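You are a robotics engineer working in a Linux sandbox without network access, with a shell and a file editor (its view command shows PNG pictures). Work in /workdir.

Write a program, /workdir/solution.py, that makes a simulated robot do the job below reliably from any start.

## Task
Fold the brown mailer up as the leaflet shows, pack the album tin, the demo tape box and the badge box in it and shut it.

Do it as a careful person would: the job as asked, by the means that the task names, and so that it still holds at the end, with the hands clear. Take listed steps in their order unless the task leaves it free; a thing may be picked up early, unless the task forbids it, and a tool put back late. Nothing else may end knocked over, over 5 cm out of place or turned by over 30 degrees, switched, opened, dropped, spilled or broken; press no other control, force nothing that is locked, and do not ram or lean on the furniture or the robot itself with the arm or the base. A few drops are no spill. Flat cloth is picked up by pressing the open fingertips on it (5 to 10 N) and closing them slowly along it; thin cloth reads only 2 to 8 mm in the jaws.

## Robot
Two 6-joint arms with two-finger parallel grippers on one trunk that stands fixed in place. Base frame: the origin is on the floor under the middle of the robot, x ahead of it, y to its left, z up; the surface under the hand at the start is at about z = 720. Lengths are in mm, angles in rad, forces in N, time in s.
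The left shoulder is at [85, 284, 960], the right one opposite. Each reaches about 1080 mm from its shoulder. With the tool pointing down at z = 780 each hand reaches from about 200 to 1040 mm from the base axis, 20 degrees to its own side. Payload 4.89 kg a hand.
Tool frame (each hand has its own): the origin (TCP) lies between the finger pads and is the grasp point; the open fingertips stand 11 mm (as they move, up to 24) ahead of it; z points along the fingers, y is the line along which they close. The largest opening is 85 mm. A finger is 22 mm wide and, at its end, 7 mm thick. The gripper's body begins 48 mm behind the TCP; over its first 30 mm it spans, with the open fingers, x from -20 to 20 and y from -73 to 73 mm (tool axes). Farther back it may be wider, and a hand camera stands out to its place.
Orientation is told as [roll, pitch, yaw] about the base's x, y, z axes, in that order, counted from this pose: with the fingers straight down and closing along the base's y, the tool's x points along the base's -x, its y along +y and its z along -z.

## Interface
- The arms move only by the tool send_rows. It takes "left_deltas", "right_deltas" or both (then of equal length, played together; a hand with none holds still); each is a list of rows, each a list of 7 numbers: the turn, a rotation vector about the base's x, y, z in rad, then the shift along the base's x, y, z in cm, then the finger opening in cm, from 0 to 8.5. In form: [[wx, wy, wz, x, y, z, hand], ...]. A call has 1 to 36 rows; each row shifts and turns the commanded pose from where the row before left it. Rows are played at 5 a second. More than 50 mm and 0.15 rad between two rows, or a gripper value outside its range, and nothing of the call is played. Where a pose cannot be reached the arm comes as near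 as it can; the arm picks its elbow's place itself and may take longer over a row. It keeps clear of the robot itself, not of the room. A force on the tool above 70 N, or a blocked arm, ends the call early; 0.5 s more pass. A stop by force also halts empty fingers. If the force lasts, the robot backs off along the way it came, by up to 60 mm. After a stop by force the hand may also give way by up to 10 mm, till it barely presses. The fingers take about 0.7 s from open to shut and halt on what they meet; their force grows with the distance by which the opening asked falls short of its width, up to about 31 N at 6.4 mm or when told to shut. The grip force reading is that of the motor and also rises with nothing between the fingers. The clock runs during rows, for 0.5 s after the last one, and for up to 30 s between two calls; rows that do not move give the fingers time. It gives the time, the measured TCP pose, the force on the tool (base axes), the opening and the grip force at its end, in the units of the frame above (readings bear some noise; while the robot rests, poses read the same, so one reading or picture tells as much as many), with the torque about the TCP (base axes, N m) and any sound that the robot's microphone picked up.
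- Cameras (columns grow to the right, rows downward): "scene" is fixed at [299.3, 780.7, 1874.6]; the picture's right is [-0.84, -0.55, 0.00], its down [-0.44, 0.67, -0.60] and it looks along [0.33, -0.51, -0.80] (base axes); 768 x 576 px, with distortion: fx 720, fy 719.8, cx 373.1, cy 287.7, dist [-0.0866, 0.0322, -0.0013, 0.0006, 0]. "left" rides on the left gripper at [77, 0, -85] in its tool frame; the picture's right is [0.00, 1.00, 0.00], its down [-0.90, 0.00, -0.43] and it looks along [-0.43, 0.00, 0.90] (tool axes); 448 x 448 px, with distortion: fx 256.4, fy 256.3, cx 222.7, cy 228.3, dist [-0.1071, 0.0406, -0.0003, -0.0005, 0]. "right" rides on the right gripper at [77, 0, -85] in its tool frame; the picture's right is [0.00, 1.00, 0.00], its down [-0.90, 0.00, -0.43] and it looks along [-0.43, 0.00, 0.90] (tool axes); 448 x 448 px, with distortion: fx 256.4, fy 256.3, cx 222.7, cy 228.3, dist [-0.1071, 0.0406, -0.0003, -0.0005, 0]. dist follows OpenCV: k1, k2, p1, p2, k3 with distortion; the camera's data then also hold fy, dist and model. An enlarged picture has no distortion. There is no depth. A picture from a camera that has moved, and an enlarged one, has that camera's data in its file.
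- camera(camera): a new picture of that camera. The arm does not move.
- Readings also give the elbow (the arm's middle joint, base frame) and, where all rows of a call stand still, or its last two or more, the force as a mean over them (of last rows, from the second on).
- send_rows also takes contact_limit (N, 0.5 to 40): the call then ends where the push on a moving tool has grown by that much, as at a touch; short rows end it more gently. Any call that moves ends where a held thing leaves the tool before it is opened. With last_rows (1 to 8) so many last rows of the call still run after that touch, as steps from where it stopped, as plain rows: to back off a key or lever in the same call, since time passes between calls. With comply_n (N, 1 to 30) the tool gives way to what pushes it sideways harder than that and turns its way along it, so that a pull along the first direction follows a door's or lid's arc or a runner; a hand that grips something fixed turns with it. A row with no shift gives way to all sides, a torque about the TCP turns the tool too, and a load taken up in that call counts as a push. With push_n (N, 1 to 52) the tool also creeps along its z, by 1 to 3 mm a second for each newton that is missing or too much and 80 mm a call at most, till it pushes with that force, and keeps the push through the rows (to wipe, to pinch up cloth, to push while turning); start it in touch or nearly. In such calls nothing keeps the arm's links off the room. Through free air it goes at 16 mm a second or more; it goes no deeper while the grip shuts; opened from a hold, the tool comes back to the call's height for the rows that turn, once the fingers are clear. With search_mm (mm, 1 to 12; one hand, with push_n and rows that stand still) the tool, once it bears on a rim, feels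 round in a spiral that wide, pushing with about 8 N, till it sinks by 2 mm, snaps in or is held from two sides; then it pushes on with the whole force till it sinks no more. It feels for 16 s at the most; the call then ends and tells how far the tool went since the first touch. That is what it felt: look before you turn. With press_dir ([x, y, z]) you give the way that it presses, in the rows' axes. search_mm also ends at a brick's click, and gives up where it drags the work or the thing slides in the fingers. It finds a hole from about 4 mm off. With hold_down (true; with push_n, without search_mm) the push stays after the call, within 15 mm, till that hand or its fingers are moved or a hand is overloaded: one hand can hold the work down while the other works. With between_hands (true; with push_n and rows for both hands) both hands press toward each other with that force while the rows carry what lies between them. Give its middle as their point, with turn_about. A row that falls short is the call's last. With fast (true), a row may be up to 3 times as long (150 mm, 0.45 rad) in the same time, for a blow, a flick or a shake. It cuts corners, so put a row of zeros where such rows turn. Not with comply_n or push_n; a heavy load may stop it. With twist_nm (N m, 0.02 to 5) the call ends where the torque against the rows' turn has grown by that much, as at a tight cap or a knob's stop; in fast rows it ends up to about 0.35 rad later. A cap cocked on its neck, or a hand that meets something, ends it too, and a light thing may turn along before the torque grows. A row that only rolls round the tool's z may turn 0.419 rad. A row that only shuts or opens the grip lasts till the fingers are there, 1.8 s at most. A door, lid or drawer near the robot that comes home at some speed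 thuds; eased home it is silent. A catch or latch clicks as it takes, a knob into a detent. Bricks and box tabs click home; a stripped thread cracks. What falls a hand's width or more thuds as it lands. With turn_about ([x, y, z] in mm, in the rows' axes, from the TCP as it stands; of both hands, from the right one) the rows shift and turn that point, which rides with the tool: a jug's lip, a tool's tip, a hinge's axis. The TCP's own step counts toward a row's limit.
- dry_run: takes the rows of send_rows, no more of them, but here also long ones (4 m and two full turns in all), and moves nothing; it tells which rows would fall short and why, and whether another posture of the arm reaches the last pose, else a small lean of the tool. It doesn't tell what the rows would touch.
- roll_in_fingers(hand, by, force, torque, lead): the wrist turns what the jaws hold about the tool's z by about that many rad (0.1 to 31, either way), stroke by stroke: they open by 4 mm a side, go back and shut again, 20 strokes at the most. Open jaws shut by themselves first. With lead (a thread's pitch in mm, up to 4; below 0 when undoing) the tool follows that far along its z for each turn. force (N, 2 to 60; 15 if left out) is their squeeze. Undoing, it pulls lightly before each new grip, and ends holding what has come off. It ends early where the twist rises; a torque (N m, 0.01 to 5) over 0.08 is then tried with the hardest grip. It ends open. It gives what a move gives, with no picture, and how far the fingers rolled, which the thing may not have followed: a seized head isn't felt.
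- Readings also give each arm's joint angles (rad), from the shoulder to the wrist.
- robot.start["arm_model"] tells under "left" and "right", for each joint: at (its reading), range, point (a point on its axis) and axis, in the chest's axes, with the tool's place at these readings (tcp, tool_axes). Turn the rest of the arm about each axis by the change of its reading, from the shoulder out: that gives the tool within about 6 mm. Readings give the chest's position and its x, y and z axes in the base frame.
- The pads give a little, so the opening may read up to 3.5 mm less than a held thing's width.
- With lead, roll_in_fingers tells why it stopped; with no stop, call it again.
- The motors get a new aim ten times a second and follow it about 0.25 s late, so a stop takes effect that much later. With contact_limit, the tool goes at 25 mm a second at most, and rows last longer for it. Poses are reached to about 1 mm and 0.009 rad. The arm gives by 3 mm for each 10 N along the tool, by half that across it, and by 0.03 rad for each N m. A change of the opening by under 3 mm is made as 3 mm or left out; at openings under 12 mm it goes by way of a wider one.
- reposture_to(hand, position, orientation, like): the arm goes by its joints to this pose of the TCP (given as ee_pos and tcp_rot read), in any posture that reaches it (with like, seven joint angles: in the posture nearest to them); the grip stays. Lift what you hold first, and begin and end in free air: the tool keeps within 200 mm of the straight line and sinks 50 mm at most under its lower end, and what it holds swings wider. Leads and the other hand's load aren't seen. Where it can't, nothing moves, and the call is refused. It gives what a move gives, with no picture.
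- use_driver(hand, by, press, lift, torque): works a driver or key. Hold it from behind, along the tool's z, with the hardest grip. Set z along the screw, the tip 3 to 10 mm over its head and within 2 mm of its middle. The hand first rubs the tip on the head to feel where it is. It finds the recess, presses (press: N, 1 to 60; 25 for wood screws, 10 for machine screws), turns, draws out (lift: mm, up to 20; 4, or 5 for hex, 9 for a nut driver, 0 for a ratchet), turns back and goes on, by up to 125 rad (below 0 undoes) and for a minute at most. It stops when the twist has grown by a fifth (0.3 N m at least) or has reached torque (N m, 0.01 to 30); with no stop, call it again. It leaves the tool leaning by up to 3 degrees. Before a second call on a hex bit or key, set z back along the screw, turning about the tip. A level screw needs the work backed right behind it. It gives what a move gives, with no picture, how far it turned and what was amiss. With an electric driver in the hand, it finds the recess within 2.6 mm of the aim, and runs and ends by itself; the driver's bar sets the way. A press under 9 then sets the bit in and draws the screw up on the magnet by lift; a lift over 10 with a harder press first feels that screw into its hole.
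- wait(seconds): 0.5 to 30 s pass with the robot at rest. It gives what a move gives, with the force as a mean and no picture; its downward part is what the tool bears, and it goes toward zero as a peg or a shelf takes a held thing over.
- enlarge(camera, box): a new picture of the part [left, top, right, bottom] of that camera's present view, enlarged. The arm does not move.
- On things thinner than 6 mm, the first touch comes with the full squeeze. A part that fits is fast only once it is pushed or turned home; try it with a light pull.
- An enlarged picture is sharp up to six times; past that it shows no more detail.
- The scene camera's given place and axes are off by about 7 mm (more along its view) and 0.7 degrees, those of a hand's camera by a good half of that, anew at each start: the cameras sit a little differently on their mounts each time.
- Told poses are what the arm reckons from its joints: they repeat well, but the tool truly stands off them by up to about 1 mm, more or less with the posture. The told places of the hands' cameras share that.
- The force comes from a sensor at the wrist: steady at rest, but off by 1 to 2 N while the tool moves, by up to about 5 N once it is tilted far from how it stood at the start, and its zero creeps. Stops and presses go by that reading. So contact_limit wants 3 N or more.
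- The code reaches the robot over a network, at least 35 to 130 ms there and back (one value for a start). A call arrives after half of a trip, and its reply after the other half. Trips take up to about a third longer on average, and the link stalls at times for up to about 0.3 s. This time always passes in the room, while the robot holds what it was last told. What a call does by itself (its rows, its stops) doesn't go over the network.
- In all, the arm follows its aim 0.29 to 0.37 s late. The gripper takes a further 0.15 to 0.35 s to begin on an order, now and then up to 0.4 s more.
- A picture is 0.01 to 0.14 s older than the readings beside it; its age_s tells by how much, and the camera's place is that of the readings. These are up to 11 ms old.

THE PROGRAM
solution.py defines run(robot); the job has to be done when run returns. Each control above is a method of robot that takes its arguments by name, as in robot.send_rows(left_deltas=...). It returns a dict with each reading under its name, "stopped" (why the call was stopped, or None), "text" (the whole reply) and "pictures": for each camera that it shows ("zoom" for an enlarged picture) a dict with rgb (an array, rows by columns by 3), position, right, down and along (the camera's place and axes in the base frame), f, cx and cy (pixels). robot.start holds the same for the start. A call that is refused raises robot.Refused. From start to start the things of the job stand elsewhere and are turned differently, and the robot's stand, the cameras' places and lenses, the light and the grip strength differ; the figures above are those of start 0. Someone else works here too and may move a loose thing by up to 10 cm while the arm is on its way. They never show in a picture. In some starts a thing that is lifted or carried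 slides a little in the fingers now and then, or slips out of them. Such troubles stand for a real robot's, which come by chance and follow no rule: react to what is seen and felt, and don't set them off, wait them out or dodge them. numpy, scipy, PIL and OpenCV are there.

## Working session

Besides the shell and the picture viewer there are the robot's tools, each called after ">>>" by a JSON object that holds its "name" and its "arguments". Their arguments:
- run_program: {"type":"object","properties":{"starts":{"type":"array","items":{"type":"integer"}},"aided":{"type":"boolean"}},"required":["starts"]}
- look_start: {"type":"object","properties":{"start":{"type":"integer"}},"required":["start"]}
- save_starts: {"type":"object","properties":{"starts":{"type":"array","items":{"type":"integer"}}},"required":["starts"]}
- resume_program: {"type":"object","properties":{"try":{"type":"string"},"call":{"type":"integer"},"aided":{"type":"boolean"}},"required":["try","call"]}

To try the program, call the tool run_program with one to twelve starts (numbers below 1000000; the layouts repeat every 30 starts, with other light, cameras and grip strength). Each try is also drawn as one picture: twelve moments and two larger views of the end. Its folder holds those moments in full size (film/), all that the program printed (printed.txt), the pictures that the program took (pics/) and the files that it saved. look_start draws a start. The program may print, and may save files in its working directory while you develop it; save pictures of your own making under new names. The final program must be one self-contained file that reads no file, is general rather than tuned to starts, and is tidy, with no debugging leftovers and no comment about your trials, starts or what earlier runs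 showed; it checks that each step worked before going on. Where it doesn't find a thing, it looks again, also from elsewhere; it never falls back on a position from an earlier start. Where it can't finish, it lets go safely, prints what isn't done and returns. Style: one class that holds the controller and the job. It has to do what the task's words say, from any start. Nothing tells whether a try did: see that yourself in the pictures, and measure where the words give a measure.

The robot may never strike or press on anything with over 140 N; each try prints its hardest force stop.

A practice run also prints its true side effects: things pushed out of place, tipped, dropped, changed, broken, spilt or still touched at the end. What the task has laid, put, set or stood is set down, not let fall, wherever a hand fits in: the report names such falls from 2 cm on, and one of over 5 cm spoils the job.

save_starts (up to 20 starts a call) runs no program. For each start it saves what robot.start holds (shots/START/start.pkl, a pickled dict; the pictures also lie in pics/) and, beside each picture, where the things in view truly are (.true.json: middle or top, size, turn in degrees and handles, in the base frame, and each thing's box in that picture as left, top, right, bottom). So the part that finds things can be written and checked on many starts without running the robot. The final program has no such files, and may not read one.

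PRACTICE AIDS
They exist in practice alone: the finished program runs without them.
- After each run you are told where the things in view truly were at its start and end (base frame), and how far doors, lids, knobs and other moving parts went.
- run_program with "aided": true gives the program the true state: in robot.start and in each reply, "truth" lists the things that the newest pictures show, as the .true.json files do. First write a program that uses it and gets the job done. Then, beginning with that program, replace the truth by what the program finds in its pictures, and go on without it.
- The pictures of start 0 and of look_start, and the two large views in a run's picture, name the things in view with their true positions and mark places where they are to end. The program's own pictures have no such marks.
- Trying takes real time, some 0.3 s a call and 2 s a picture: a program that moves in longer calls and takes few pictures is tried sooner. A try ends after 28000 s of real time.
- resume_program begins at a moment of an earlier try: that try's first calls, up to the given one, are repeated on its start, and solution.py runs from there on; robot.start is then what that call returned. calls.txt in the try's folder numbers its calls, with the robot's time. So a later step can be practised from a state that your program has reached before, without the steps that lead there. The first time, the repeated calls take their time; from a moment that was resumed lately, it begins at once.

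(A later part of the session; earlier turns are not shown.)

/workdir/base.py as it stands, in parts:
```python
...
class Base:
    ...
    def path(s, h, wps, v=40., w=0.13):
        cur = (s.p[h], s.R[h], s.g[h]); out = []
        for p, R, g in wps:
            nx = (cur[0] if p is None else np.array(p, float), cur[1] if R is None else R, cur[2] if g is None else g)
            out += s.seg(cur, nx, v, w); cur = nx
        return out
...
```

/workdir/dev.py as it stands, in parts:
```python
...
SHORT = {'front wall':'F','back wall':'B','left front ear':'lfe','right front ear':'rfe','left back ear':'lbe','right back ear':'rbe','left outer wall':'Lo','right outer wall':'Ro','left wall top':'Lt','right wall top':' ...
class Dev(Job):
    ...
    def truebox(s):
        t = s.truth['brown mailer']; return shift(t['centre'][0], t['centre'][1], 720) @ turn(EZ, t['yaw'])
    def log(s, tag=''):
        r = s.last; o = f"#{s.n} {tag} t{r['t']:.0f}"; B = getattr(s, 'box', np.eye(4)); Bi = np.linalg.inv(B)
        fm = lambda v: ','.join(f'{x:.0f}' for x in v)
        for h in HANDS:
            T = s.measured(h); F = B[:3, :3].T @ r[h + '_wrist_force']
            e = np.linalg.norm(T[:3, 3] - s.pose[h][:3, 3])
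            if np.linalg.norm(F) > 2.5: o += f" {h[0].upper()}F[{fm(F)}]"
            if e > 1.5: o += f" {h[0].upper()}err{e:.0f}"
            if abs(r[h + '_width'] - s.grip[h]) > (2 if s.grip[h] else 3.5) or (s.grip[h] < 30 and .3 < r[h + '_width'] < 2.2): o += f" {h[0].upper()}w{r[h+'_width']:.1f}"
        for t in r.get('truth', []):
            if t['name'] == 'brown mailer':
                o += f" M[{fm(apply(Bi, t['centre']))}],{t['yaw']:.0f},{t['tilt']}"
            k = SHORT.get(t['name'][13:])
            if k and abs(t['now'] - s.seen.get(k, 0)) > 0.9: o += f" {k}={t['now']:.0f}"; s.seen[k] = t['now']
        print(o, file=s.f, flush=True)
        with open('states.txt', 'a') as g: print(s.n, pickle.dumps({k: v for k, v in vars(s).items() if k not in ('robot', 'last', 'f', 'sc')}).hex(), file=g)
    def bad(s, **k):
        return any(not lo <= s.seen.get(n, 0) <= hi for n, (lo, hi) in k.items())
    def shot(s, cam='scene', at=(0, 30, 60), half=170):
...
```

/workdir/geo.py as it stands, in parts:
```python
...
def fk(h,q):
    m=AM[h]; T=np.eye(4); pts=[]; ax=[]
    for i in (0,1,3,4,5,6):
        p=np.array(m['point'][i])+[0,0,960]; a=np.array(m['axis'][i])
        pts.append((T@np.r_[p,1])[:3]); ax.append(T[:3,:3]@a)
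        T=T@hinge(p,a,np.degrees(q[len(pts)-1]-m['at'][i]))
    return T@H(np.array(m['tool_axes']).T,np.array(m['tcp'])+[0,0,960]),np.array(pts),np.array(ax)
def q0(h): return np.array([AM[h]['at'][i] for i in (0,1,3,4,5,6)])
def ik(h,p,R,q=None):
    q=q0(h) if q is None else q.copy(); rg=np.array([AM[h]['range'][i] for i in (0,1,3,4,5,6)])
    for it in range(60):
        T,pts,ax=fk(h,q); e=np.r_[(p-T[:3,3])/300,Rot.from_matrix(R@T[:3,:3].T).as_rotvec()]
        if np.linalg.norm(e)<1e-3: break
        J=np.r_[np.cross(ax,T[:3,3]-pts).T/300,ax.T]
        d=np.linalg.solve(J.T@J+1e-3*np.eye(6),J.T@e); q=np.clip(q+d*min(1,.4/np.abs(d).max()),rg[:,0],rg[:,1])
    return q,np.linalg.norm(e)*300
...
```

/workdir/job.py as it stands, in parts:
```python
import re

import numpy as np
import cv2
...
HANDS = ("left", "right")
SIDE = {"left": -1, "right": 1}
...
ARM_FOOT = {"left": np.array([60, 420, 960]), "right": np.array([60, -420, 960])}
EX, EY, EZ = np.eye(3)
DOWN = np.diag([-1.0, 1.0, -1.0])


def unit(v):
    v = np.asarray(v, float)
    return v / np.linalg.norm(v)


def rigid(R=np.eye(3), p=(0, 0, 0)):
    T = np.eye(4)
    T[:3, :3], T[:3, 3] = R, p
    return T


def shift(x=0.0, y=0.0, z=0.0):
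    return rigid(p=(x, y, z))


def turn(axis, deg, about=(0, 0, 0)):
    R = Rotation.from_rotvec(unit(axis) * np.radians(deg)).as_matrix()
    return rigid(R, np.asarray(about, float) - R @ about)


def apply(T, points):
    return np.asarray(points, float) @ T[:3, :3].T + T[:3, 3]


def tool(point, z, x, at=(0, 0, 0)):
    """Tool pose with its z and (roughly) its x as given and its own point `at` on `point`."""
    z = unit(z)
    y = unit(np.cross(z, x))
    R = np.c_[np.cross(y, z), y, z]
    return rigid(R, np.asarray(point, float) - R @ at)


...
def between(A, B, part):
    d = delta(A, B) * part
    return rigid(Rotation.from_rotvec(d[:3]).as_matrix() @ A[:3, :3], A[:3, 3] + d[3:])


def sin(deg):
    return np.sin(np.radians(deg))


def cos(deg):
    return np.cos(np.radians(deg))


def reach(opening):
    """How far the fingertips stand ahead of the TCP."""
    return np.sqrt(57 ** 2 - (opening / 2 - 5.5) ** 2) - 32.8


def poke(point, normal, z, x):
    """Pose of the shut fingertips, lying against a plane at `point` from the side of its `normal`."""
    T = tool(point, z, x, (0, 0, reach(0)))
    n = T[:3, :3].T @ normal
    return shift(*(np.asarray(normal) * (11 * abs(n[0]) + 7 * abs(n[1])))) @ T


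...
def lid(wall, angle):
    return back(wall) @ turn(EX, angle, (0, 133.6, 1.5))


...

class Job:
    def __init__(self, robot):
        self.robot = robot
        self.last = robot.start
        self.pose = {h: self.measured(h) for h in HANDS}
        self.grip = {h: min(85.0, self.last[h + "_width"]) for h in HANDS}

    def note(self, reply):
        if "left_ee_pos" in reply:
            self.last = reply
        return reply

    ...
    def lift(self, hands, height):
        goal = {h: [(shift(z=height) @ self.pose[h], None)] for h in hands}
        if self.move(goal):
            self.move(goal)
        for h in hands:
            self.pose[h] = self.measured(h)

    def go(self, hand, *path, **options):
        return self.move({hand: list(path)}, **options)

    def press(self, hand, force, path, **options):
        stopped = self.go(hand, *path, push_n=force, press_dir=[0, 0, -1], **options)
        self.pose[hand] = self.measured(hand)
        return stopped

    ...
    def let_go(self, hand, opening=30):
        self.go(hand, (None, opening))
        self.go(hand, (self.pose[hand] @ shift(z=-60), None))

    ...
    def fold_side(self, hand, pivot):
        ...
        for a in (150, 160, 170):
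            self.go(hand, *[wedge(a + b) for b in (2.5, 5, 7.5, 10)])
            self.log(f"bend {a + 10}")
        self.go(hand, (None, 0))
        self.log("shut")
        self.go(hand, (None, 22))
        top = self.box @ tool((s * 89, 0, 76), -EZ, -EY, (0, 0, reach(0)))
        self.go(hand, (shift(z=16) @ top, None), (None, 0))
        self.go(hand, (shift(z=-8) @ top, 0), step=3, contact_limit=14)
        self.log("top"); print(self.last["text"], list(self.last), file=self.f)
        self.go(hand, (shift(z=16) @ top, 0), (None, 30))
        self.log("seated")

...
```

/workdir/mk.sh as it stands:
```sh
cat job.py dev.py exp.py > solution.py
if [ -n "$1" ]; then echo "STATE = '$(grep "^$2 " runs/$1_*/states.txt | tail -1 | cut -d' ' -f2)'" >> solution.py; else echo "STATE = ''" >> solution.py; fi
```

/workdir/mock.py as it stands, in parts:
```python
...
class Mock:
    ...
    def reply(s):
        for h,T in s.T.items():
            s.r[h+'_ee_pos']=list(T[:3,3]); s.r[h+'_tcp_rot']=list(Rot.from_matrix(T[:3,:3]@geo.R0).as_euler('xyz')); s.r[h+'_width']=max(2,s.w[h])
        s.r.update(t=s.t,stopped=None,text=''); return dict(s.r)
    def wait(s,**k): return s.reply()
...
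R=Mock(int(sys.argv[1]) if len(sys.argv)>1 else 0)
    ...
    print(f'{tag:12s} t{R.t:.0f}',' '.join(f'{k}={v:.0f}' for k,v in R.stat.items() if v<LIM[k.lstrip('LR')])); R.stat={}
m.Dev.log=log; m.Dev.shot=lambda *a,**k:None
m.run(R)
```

View /workdir/tmp/m.png

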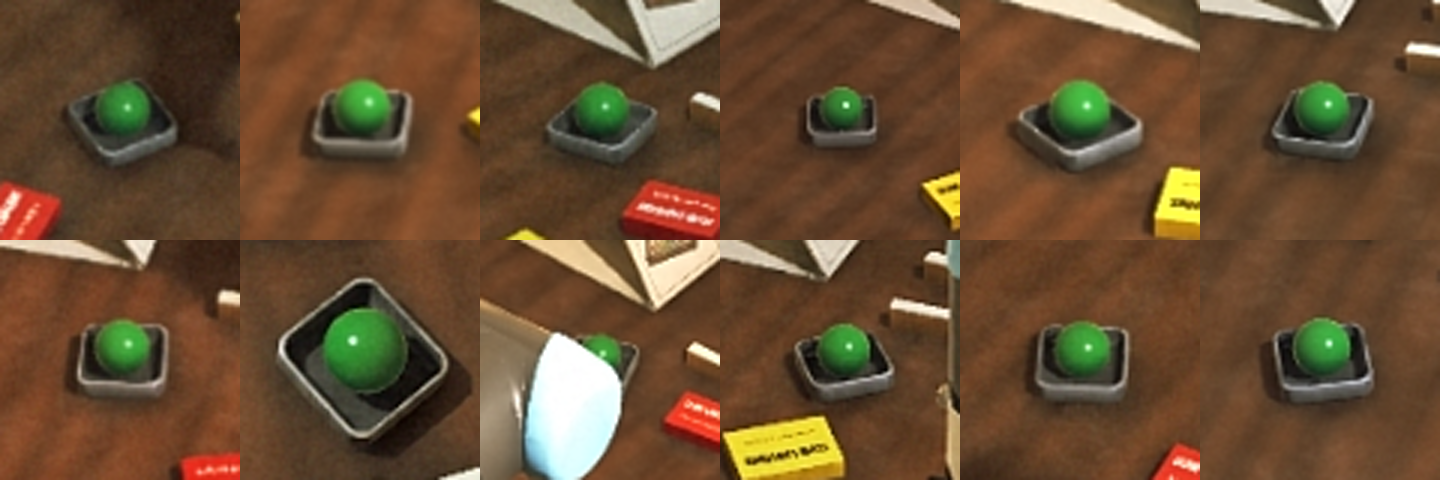

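```bash
cd /workdir
python3 - <<'E'
s=open('/workdir/job.py').read()
s=s.replace('''class Job:
''','''def flap(lean, angle):
    return lid(88, lean - 88) @ turn(EX, angle, (0, 254, 1.5))


def posture(hand, T):
    """How far the arm is stretched (817 is straight) and how far the wrist is rolled, in degrees, at this pose."""
    wrist = T[:3, 3] - 242 * T[:3, 2] - ARM_FOOT[hand]
    heading = np.arctan2(wrist[1], wrist[0]) - SIDE[hand] * np.arcsin(min(1, 134 / np.hypot(*wrist[:2])))
    out = np.array([np.cos(heading), np.sin(heading), 0])
    link = unit(np.cross(T[:3, 2], np.cross(EZ, out)))
    wrist -= 100 * link
    return np.hypot(wrist @ out, wrist[2]), np.degrees(np.arctan2(link @ T[:3, 1], -link @ T[:3, 0]))


class Job:
''')
s=s.replace('''    def press(self, hand''','''    def travel(self, hand, goal, opening=None, height=0):
        """Moves over to `goal`, no lower than `height` on the way, turning the wrist the way that its range allows."""
        ends = [shift(z=max(0, TABLE + height - T[2, 3])) @ T for T in (self.pose[hand], goal)]
        rolls = [posture(hand, T)[1] for T in ends]
        plain = [T @ turn(EZ, -roll) for T, roll in zip(ends, rolls)]
        way = [between(*plain, k) @ turn(EZ, np.interp(k, (0, 1), rolls)) for k in (0.25, 0.5, 0.75)]
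        return self.go(hand, *[(T, opening) for T in (ends[0], *way, ends[1], goal)])

    def press(self, hand''')
s=s.replace("DOWN = np.diag([-1.0, 1.0, -1.0])\n","DOWN = np.diag([-1.0, 1.0, -1.0])\nTABLE = 720.0\nITEMS = {\"album tin\": (89, 53), \"demo tape box\": (75, 56), \"badge box\": (66, 46)}\nITEM_HEIGHT = 16\n")
s=s.replace('''step=3, contact_limit=14)
        self.log("top"); print(self.last["text"], list(self.last), file=self.f)''','''step=3, contact_limit=28)
        self.log("top")''').replace("(shift(z=-8) @ top, 0), step=3","(shift(z=-14) @ top, 0), step=3")
s+='''
    def choose_grasp(self, item, size):
        """The most upright pinch that the right arm reaches, in the item's frame, its width and whether it is upright."""
        choices = []
        for quarter in range(4):
            length, width = size[::-1] if quarter % 2 else size
            for tilt, skew, camera, short in product((0, 10, 20, 30, 40, 50), (0, -12, 12, -22, 22), (-1, 1), (0, 1)):
                if width + 0.8 * abs(skew) > 76 or (camera < 0 and tilt > 20) or (not tilt and (skew or short)):
                    continue
                tip = (-short * (length / 2 - 16) + 8 * sin(tilt), 0, 3 + 11 * sin(tilt))
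                grasp = turn(EZ, 90 * quarter + skew) @ tool(tip, (sin(tilt), 0, -cos(tilt)), camera * EX, (0, 0, reach(width)))
                stretch, roll = posture("right", item @ grasp)
                cost = tilt + abs(skew) + 8 * short + (width - size[1]) + abs(roll) / 20
                cost += 20 * max(0, stretch - 804) + 20 * max(0, abs(roll) - 160)
                choices.append((cost, grasp, width, not tilt))
        return min(choices, key=lambda choice: choice[0])[1:]

    def set_down(self, pose, width):
        self.go("right", (shift(z=6) @ pose, None))
        self.go("right", (shift(z=-6) @ pose, None), step=3, contact_limit=4)
        self.log("set")
        self.go("right", (None, min(85, width + 14)))
        self.lift(["right"], 110)

    def pack(self, name, level):
        for _ in range(3):
            item = self.find(name)
            grasp, width, upright = self.choose_grasp(item, ITEMS[name])
            self.travel("right", shift(z=70) @ item @ grasp, 85, 130)
            self.go("right", (item @ grasp, None))
            self.go("right", (None, 0))
            self.log("gripped")
            self.lift(["right"], 110)
            self.note(self.robot.wait(seconds=0.5)); self.log(f"lifted {self.last['right_wrist_force']}")
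            if upright:
                place = self.box @ tool((0, 4, 6 + level * ITEM_HEIGHT), -EZ, -EY, (0, 0, reach(width)))
                self.travel("right", shift(z=100 - level * ITEM_HEIGHT) @ place, None, 130)
                self.set_down(place, width)
                return
            place = rigid(item[:3, :3], apply(self.box, (190, -10, 0))) @ grasp
            self.travel("right", shift(z=40) @ place, None, 90)
            self.set_down(place, width)

    def flap_grip(self, hand, lean, angle):
        s = SIDE[hand]
        return self.box @ flap(lean, angle) @ tool((s * 25, 298, 1.5), (-s * sin(28), -cos(28), 0), s * EX)

    def take_flap(self, hand):
        grip = self.flap_grip(hand, 75, 15)
        self.travel(hand, grip @ shift(z=-70), 75, 200)
        self.go(hand, (grip, None))
        self.go(hand, (None, 0))
        self.go(hand, (self.flap_grip(hand, 72, 22), None))
        self.log("flap held")

    def fold_wing(self, hand):
        s = SIDE[hand]
        plane = self.box @ lid(88, -16)

        def stick(angle, off=(0, 0, 0)):
            T = turn((0, -s, 0), angle, (82.2 * s, 0, 1.5))
            skew = np.interp(angle, (0, 180), (-20, 30))
            z = (-s * cos(30) * cos(skew), -sin(30), -cos(30) * sin(skew))
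            return plane @ shift(*off) @ poke(apply(T, (s * 127, 204, 0)), -T[:3, 2], z, EZ), 0

        self.travel(hand, stick(-20, (s * 80, 20, 0))[0], 0, 150)
        self.go(hand, *[stick(a) for a in (-20, 0, 20, 40, 60, 80, 100, 120, 140, 155, 170, 178, 184, 184)])
        self.log("wing")
        self.go(hand, *[stick(a) for a in (160, 135, 110, 80)], stick(80, (s * 80, 20, 0)))
        self.log("wing rest")

    def fold_flap(self, hand):
        self.go(hand, *[(self.flap_grip(hand, 72, a), None) for a in (40, 60, 80, 100, 118, 118)])
        self.log("flap")
        self.go(hand, *[(self.flap_grip(hand, 76, a), None) for a in (100, 80, 62)])
        self.let_go(hand, 40)
        self.log("flap rest")

    def tuck(self):
        def stick(lean, angle, away=0):
            over = lean + angle - 180
            pivot = np.clip(over, -10, 72) - over
            flat = self.box @ flap(lean, angle) @ tool((0, 294, -away), EZ, EY, (0, 0, reach(0)))
            return flat @ turn(-EY, pivot, (11 * np.sign(pivot), 0, reach(0))), 0

        self.travel("left", stick(76, 60, 40)[0], 0, 300)
        self.go("left", stick(76, 60), stick(95, 62), stick(112, 64), stick(130, 68)); self.log("forward")
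        self.go("left", stick(134, 78), stick(136, 88)); self.log("bending")
        self.go("left", stick(138, 98), stick(140, 109)); self.log("bent"); self.shot()
        self.go("left", stick(146, 110), stick(151, 110), stick(155, 109)); self.log("entered"); self.shot()
        self.go("left", stick(155, 109, 15), stick(150, 109, 45)); self.log("left")
        top = self.box @ tool((0, -40, 75), -EZ, -EY, (0, 0, reach(0)))
        self.go("left", (shift(z=90) @ self.box @ shift(y=-50) @ np.linalg.inv(self.box) @ top, 0), (shift(z=70) @ top, 0), (shift(z=15) @ top, 0), step=20)
        self.log("lowered")
        self.go("left", (shift(z=-10) @ top, 0), step=3, contact_limit=10)
        self.log(f"pressed {self.last['left_ee_pos']}")
        self.lift(["left"], 120)
        self.log("shut"); self.shot()
'''
s=s.replace("import re\n","import re\nfrom itertools import product\n",1)
open('/workdir/job.py','w').write(s)
s=open('/workdir/dev.py').read()
s=s.replace("    def bad(s","    def find(s, name):\n        t = s.truth[name]; return shift(t['centre'][0], t['centre'][1], 720) @ turn(EZ, t['yaw'])\n    def bad(s")
s=s.replace("            k = SHORT.get(","            if t['name'] in ITEMS:\n                p = apply(Bi, t['centre']).round()\n                if np.abs(p - s.seen.get(t['name'], 0)).max() > 1.5: o += f\" {t['name'][:5]}[{fm(p)}],{t['yaw']:.0f},{t['tilt']}\"; s.seen[t['name']] = p\n            k = SHORT.get(")
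open('/workdir/dev.py','w').write(s)
E
cat > exp.py <<'E'


def run(robot):
    j = Dev(robot)
    j.truth.update({n: dict(name=n, centre=c, yaw=y) for n, c, y in (('album tin', (639, -85), 43), ('demo tape box', (808, -11), -162), ('badge box', (939, -36), -79)) if n not in j.truth})
    j.let_go('right')
    top = j.box @ tool((89, 0, 76), -EZ, -EY, (0, 0, reach(0)))
    j.go('right', (shift(z=16) @ top, None), (None, 0))
    j.go('right', (shift(z=-14) @ top, 0), step=3, contact_limit=28); j.log('top')
    j.lift(['right'], 60)
    j.go('left', (j.box @ tool((-260, -20, 220), -EZ, -EY), 75))
    for k, n in enumerate(ITEMS): j.pack(n, k)
    j.log('packed'); j.shot()
    if 'truth' in j.last: j.box = j.truebox()
    j.take_flap('left'); j.fold_wing('right')
    j.let_go('left', 60); j.go('left', (j.box @ tool((-220, 30, 260), (1, 0, -2), -EY), 0))
    j.take_flap('right'); j.fold_wing('left')
    j.fold_flap('right')
    j.travel('right', j.box @ tool((260, -20, 220), -EZ, -EY), 0)
    j.tuck()
E
sh mk.sh 025 72; python3 - <<'E'
import re
s=open('/workdir/mock.py').read()
s=s.replace("m.Dev.log=log;","""if m.STATE:
    st=pickle.loads(bytes.fromhex(m.STATE))
    for h in R.T:
        T0=R.T[h].copy()
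        for k in np.linspace(0,1,20): P=m.between(T0,st['pose'][h],k); R.q[h],e=geo.ik(h,P[:3,3],P[:3,:3],R.q[h])
        R.T[h]=st['pose'][h].copy()
    R.reply()
m.Dev.log=log;""")
open('/workdir/mock.py','w').write(s)
import sys; sys.path.insert(0,'/workdir')
import geo,numpy as np
from job import *
for h in HANDS:
    for k in range(4):
        q=geo.q0(h)+np.random.uniform(-.5,.5,6); q[5]=np.random.uniform(-3,3); T,pts,_=geo.fk(h,q)
        print(h,np.round(posture(h,T)),round(np.sqrt(425**2+392**2+2*425*392*np.cos(q[2]))),round(np.degrees(q[5])), np.round(posture(h,T@turn(EZ,10))[1]-posture(h,T)[1]))
E
python3 mock.py 0 2>&1 | tail -50
```

```text
left [258.  48.] 258 -48 10.0
left [411. -44.] 411 44 10.0
left [440.  74.] 440 -74 10.0
left [542.  -7.] 543 7 10.0
right [653.  17.] 653 17 10.0
right [545. -25.] 545 -25 10.0
right [558. 149.] 558 149 10.0
right [669. -84.] 669 -84 10.0
top          t5 
gripped      t12 Rz=-1
lifted [0.0, 0.0, 0.0] t14 
set          t19 Rz=-4
gripped      t25 Rz=-1
lifted [0.0, 0.0, 0.0] t26 
set          t31 
gripped      t39 Relb=16 Rz=-4
lifted [0.0, 0.0, 0.0] t40 Relb=16
set          t45 Rdq=-33 Relb=16 Rz=-10
gripped      t51 Rdq=-32 Relb=16 Rz=-4
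lifted [0.0, 0.0, 0.0] t52 Relb=16
set          t57 Rdq=-33 Relb=16 Rz=-10
gripped      t63 Rdq=-32 Relb=16 Rz=-4
lifted [0.0, 0.0, 0.0] t65 Relb=16
set          t69 Rdq=-33 Relb=16 Rz=-10
packed       t71 Rz=1
flap held    t77 
wing         t84 Rdq=-35 Relb=20
wing rest    t86 
flap held    t98 
wing         t104 
wing rest    t106 
flap         t110 Rarmz=-46
flap rest    t114 Rarmz=-15
forward      t123 
bending      t124 
bent         t126 
entered      t127 Larmz=-16
left         t128 Larmz=-14
lowered      t132 Ldq=-33
pressed [np.float64(598.0548186098171), np.float64(254.90656175028224), np.float64(808.9340285895511)] t134 
shut         t135 
```

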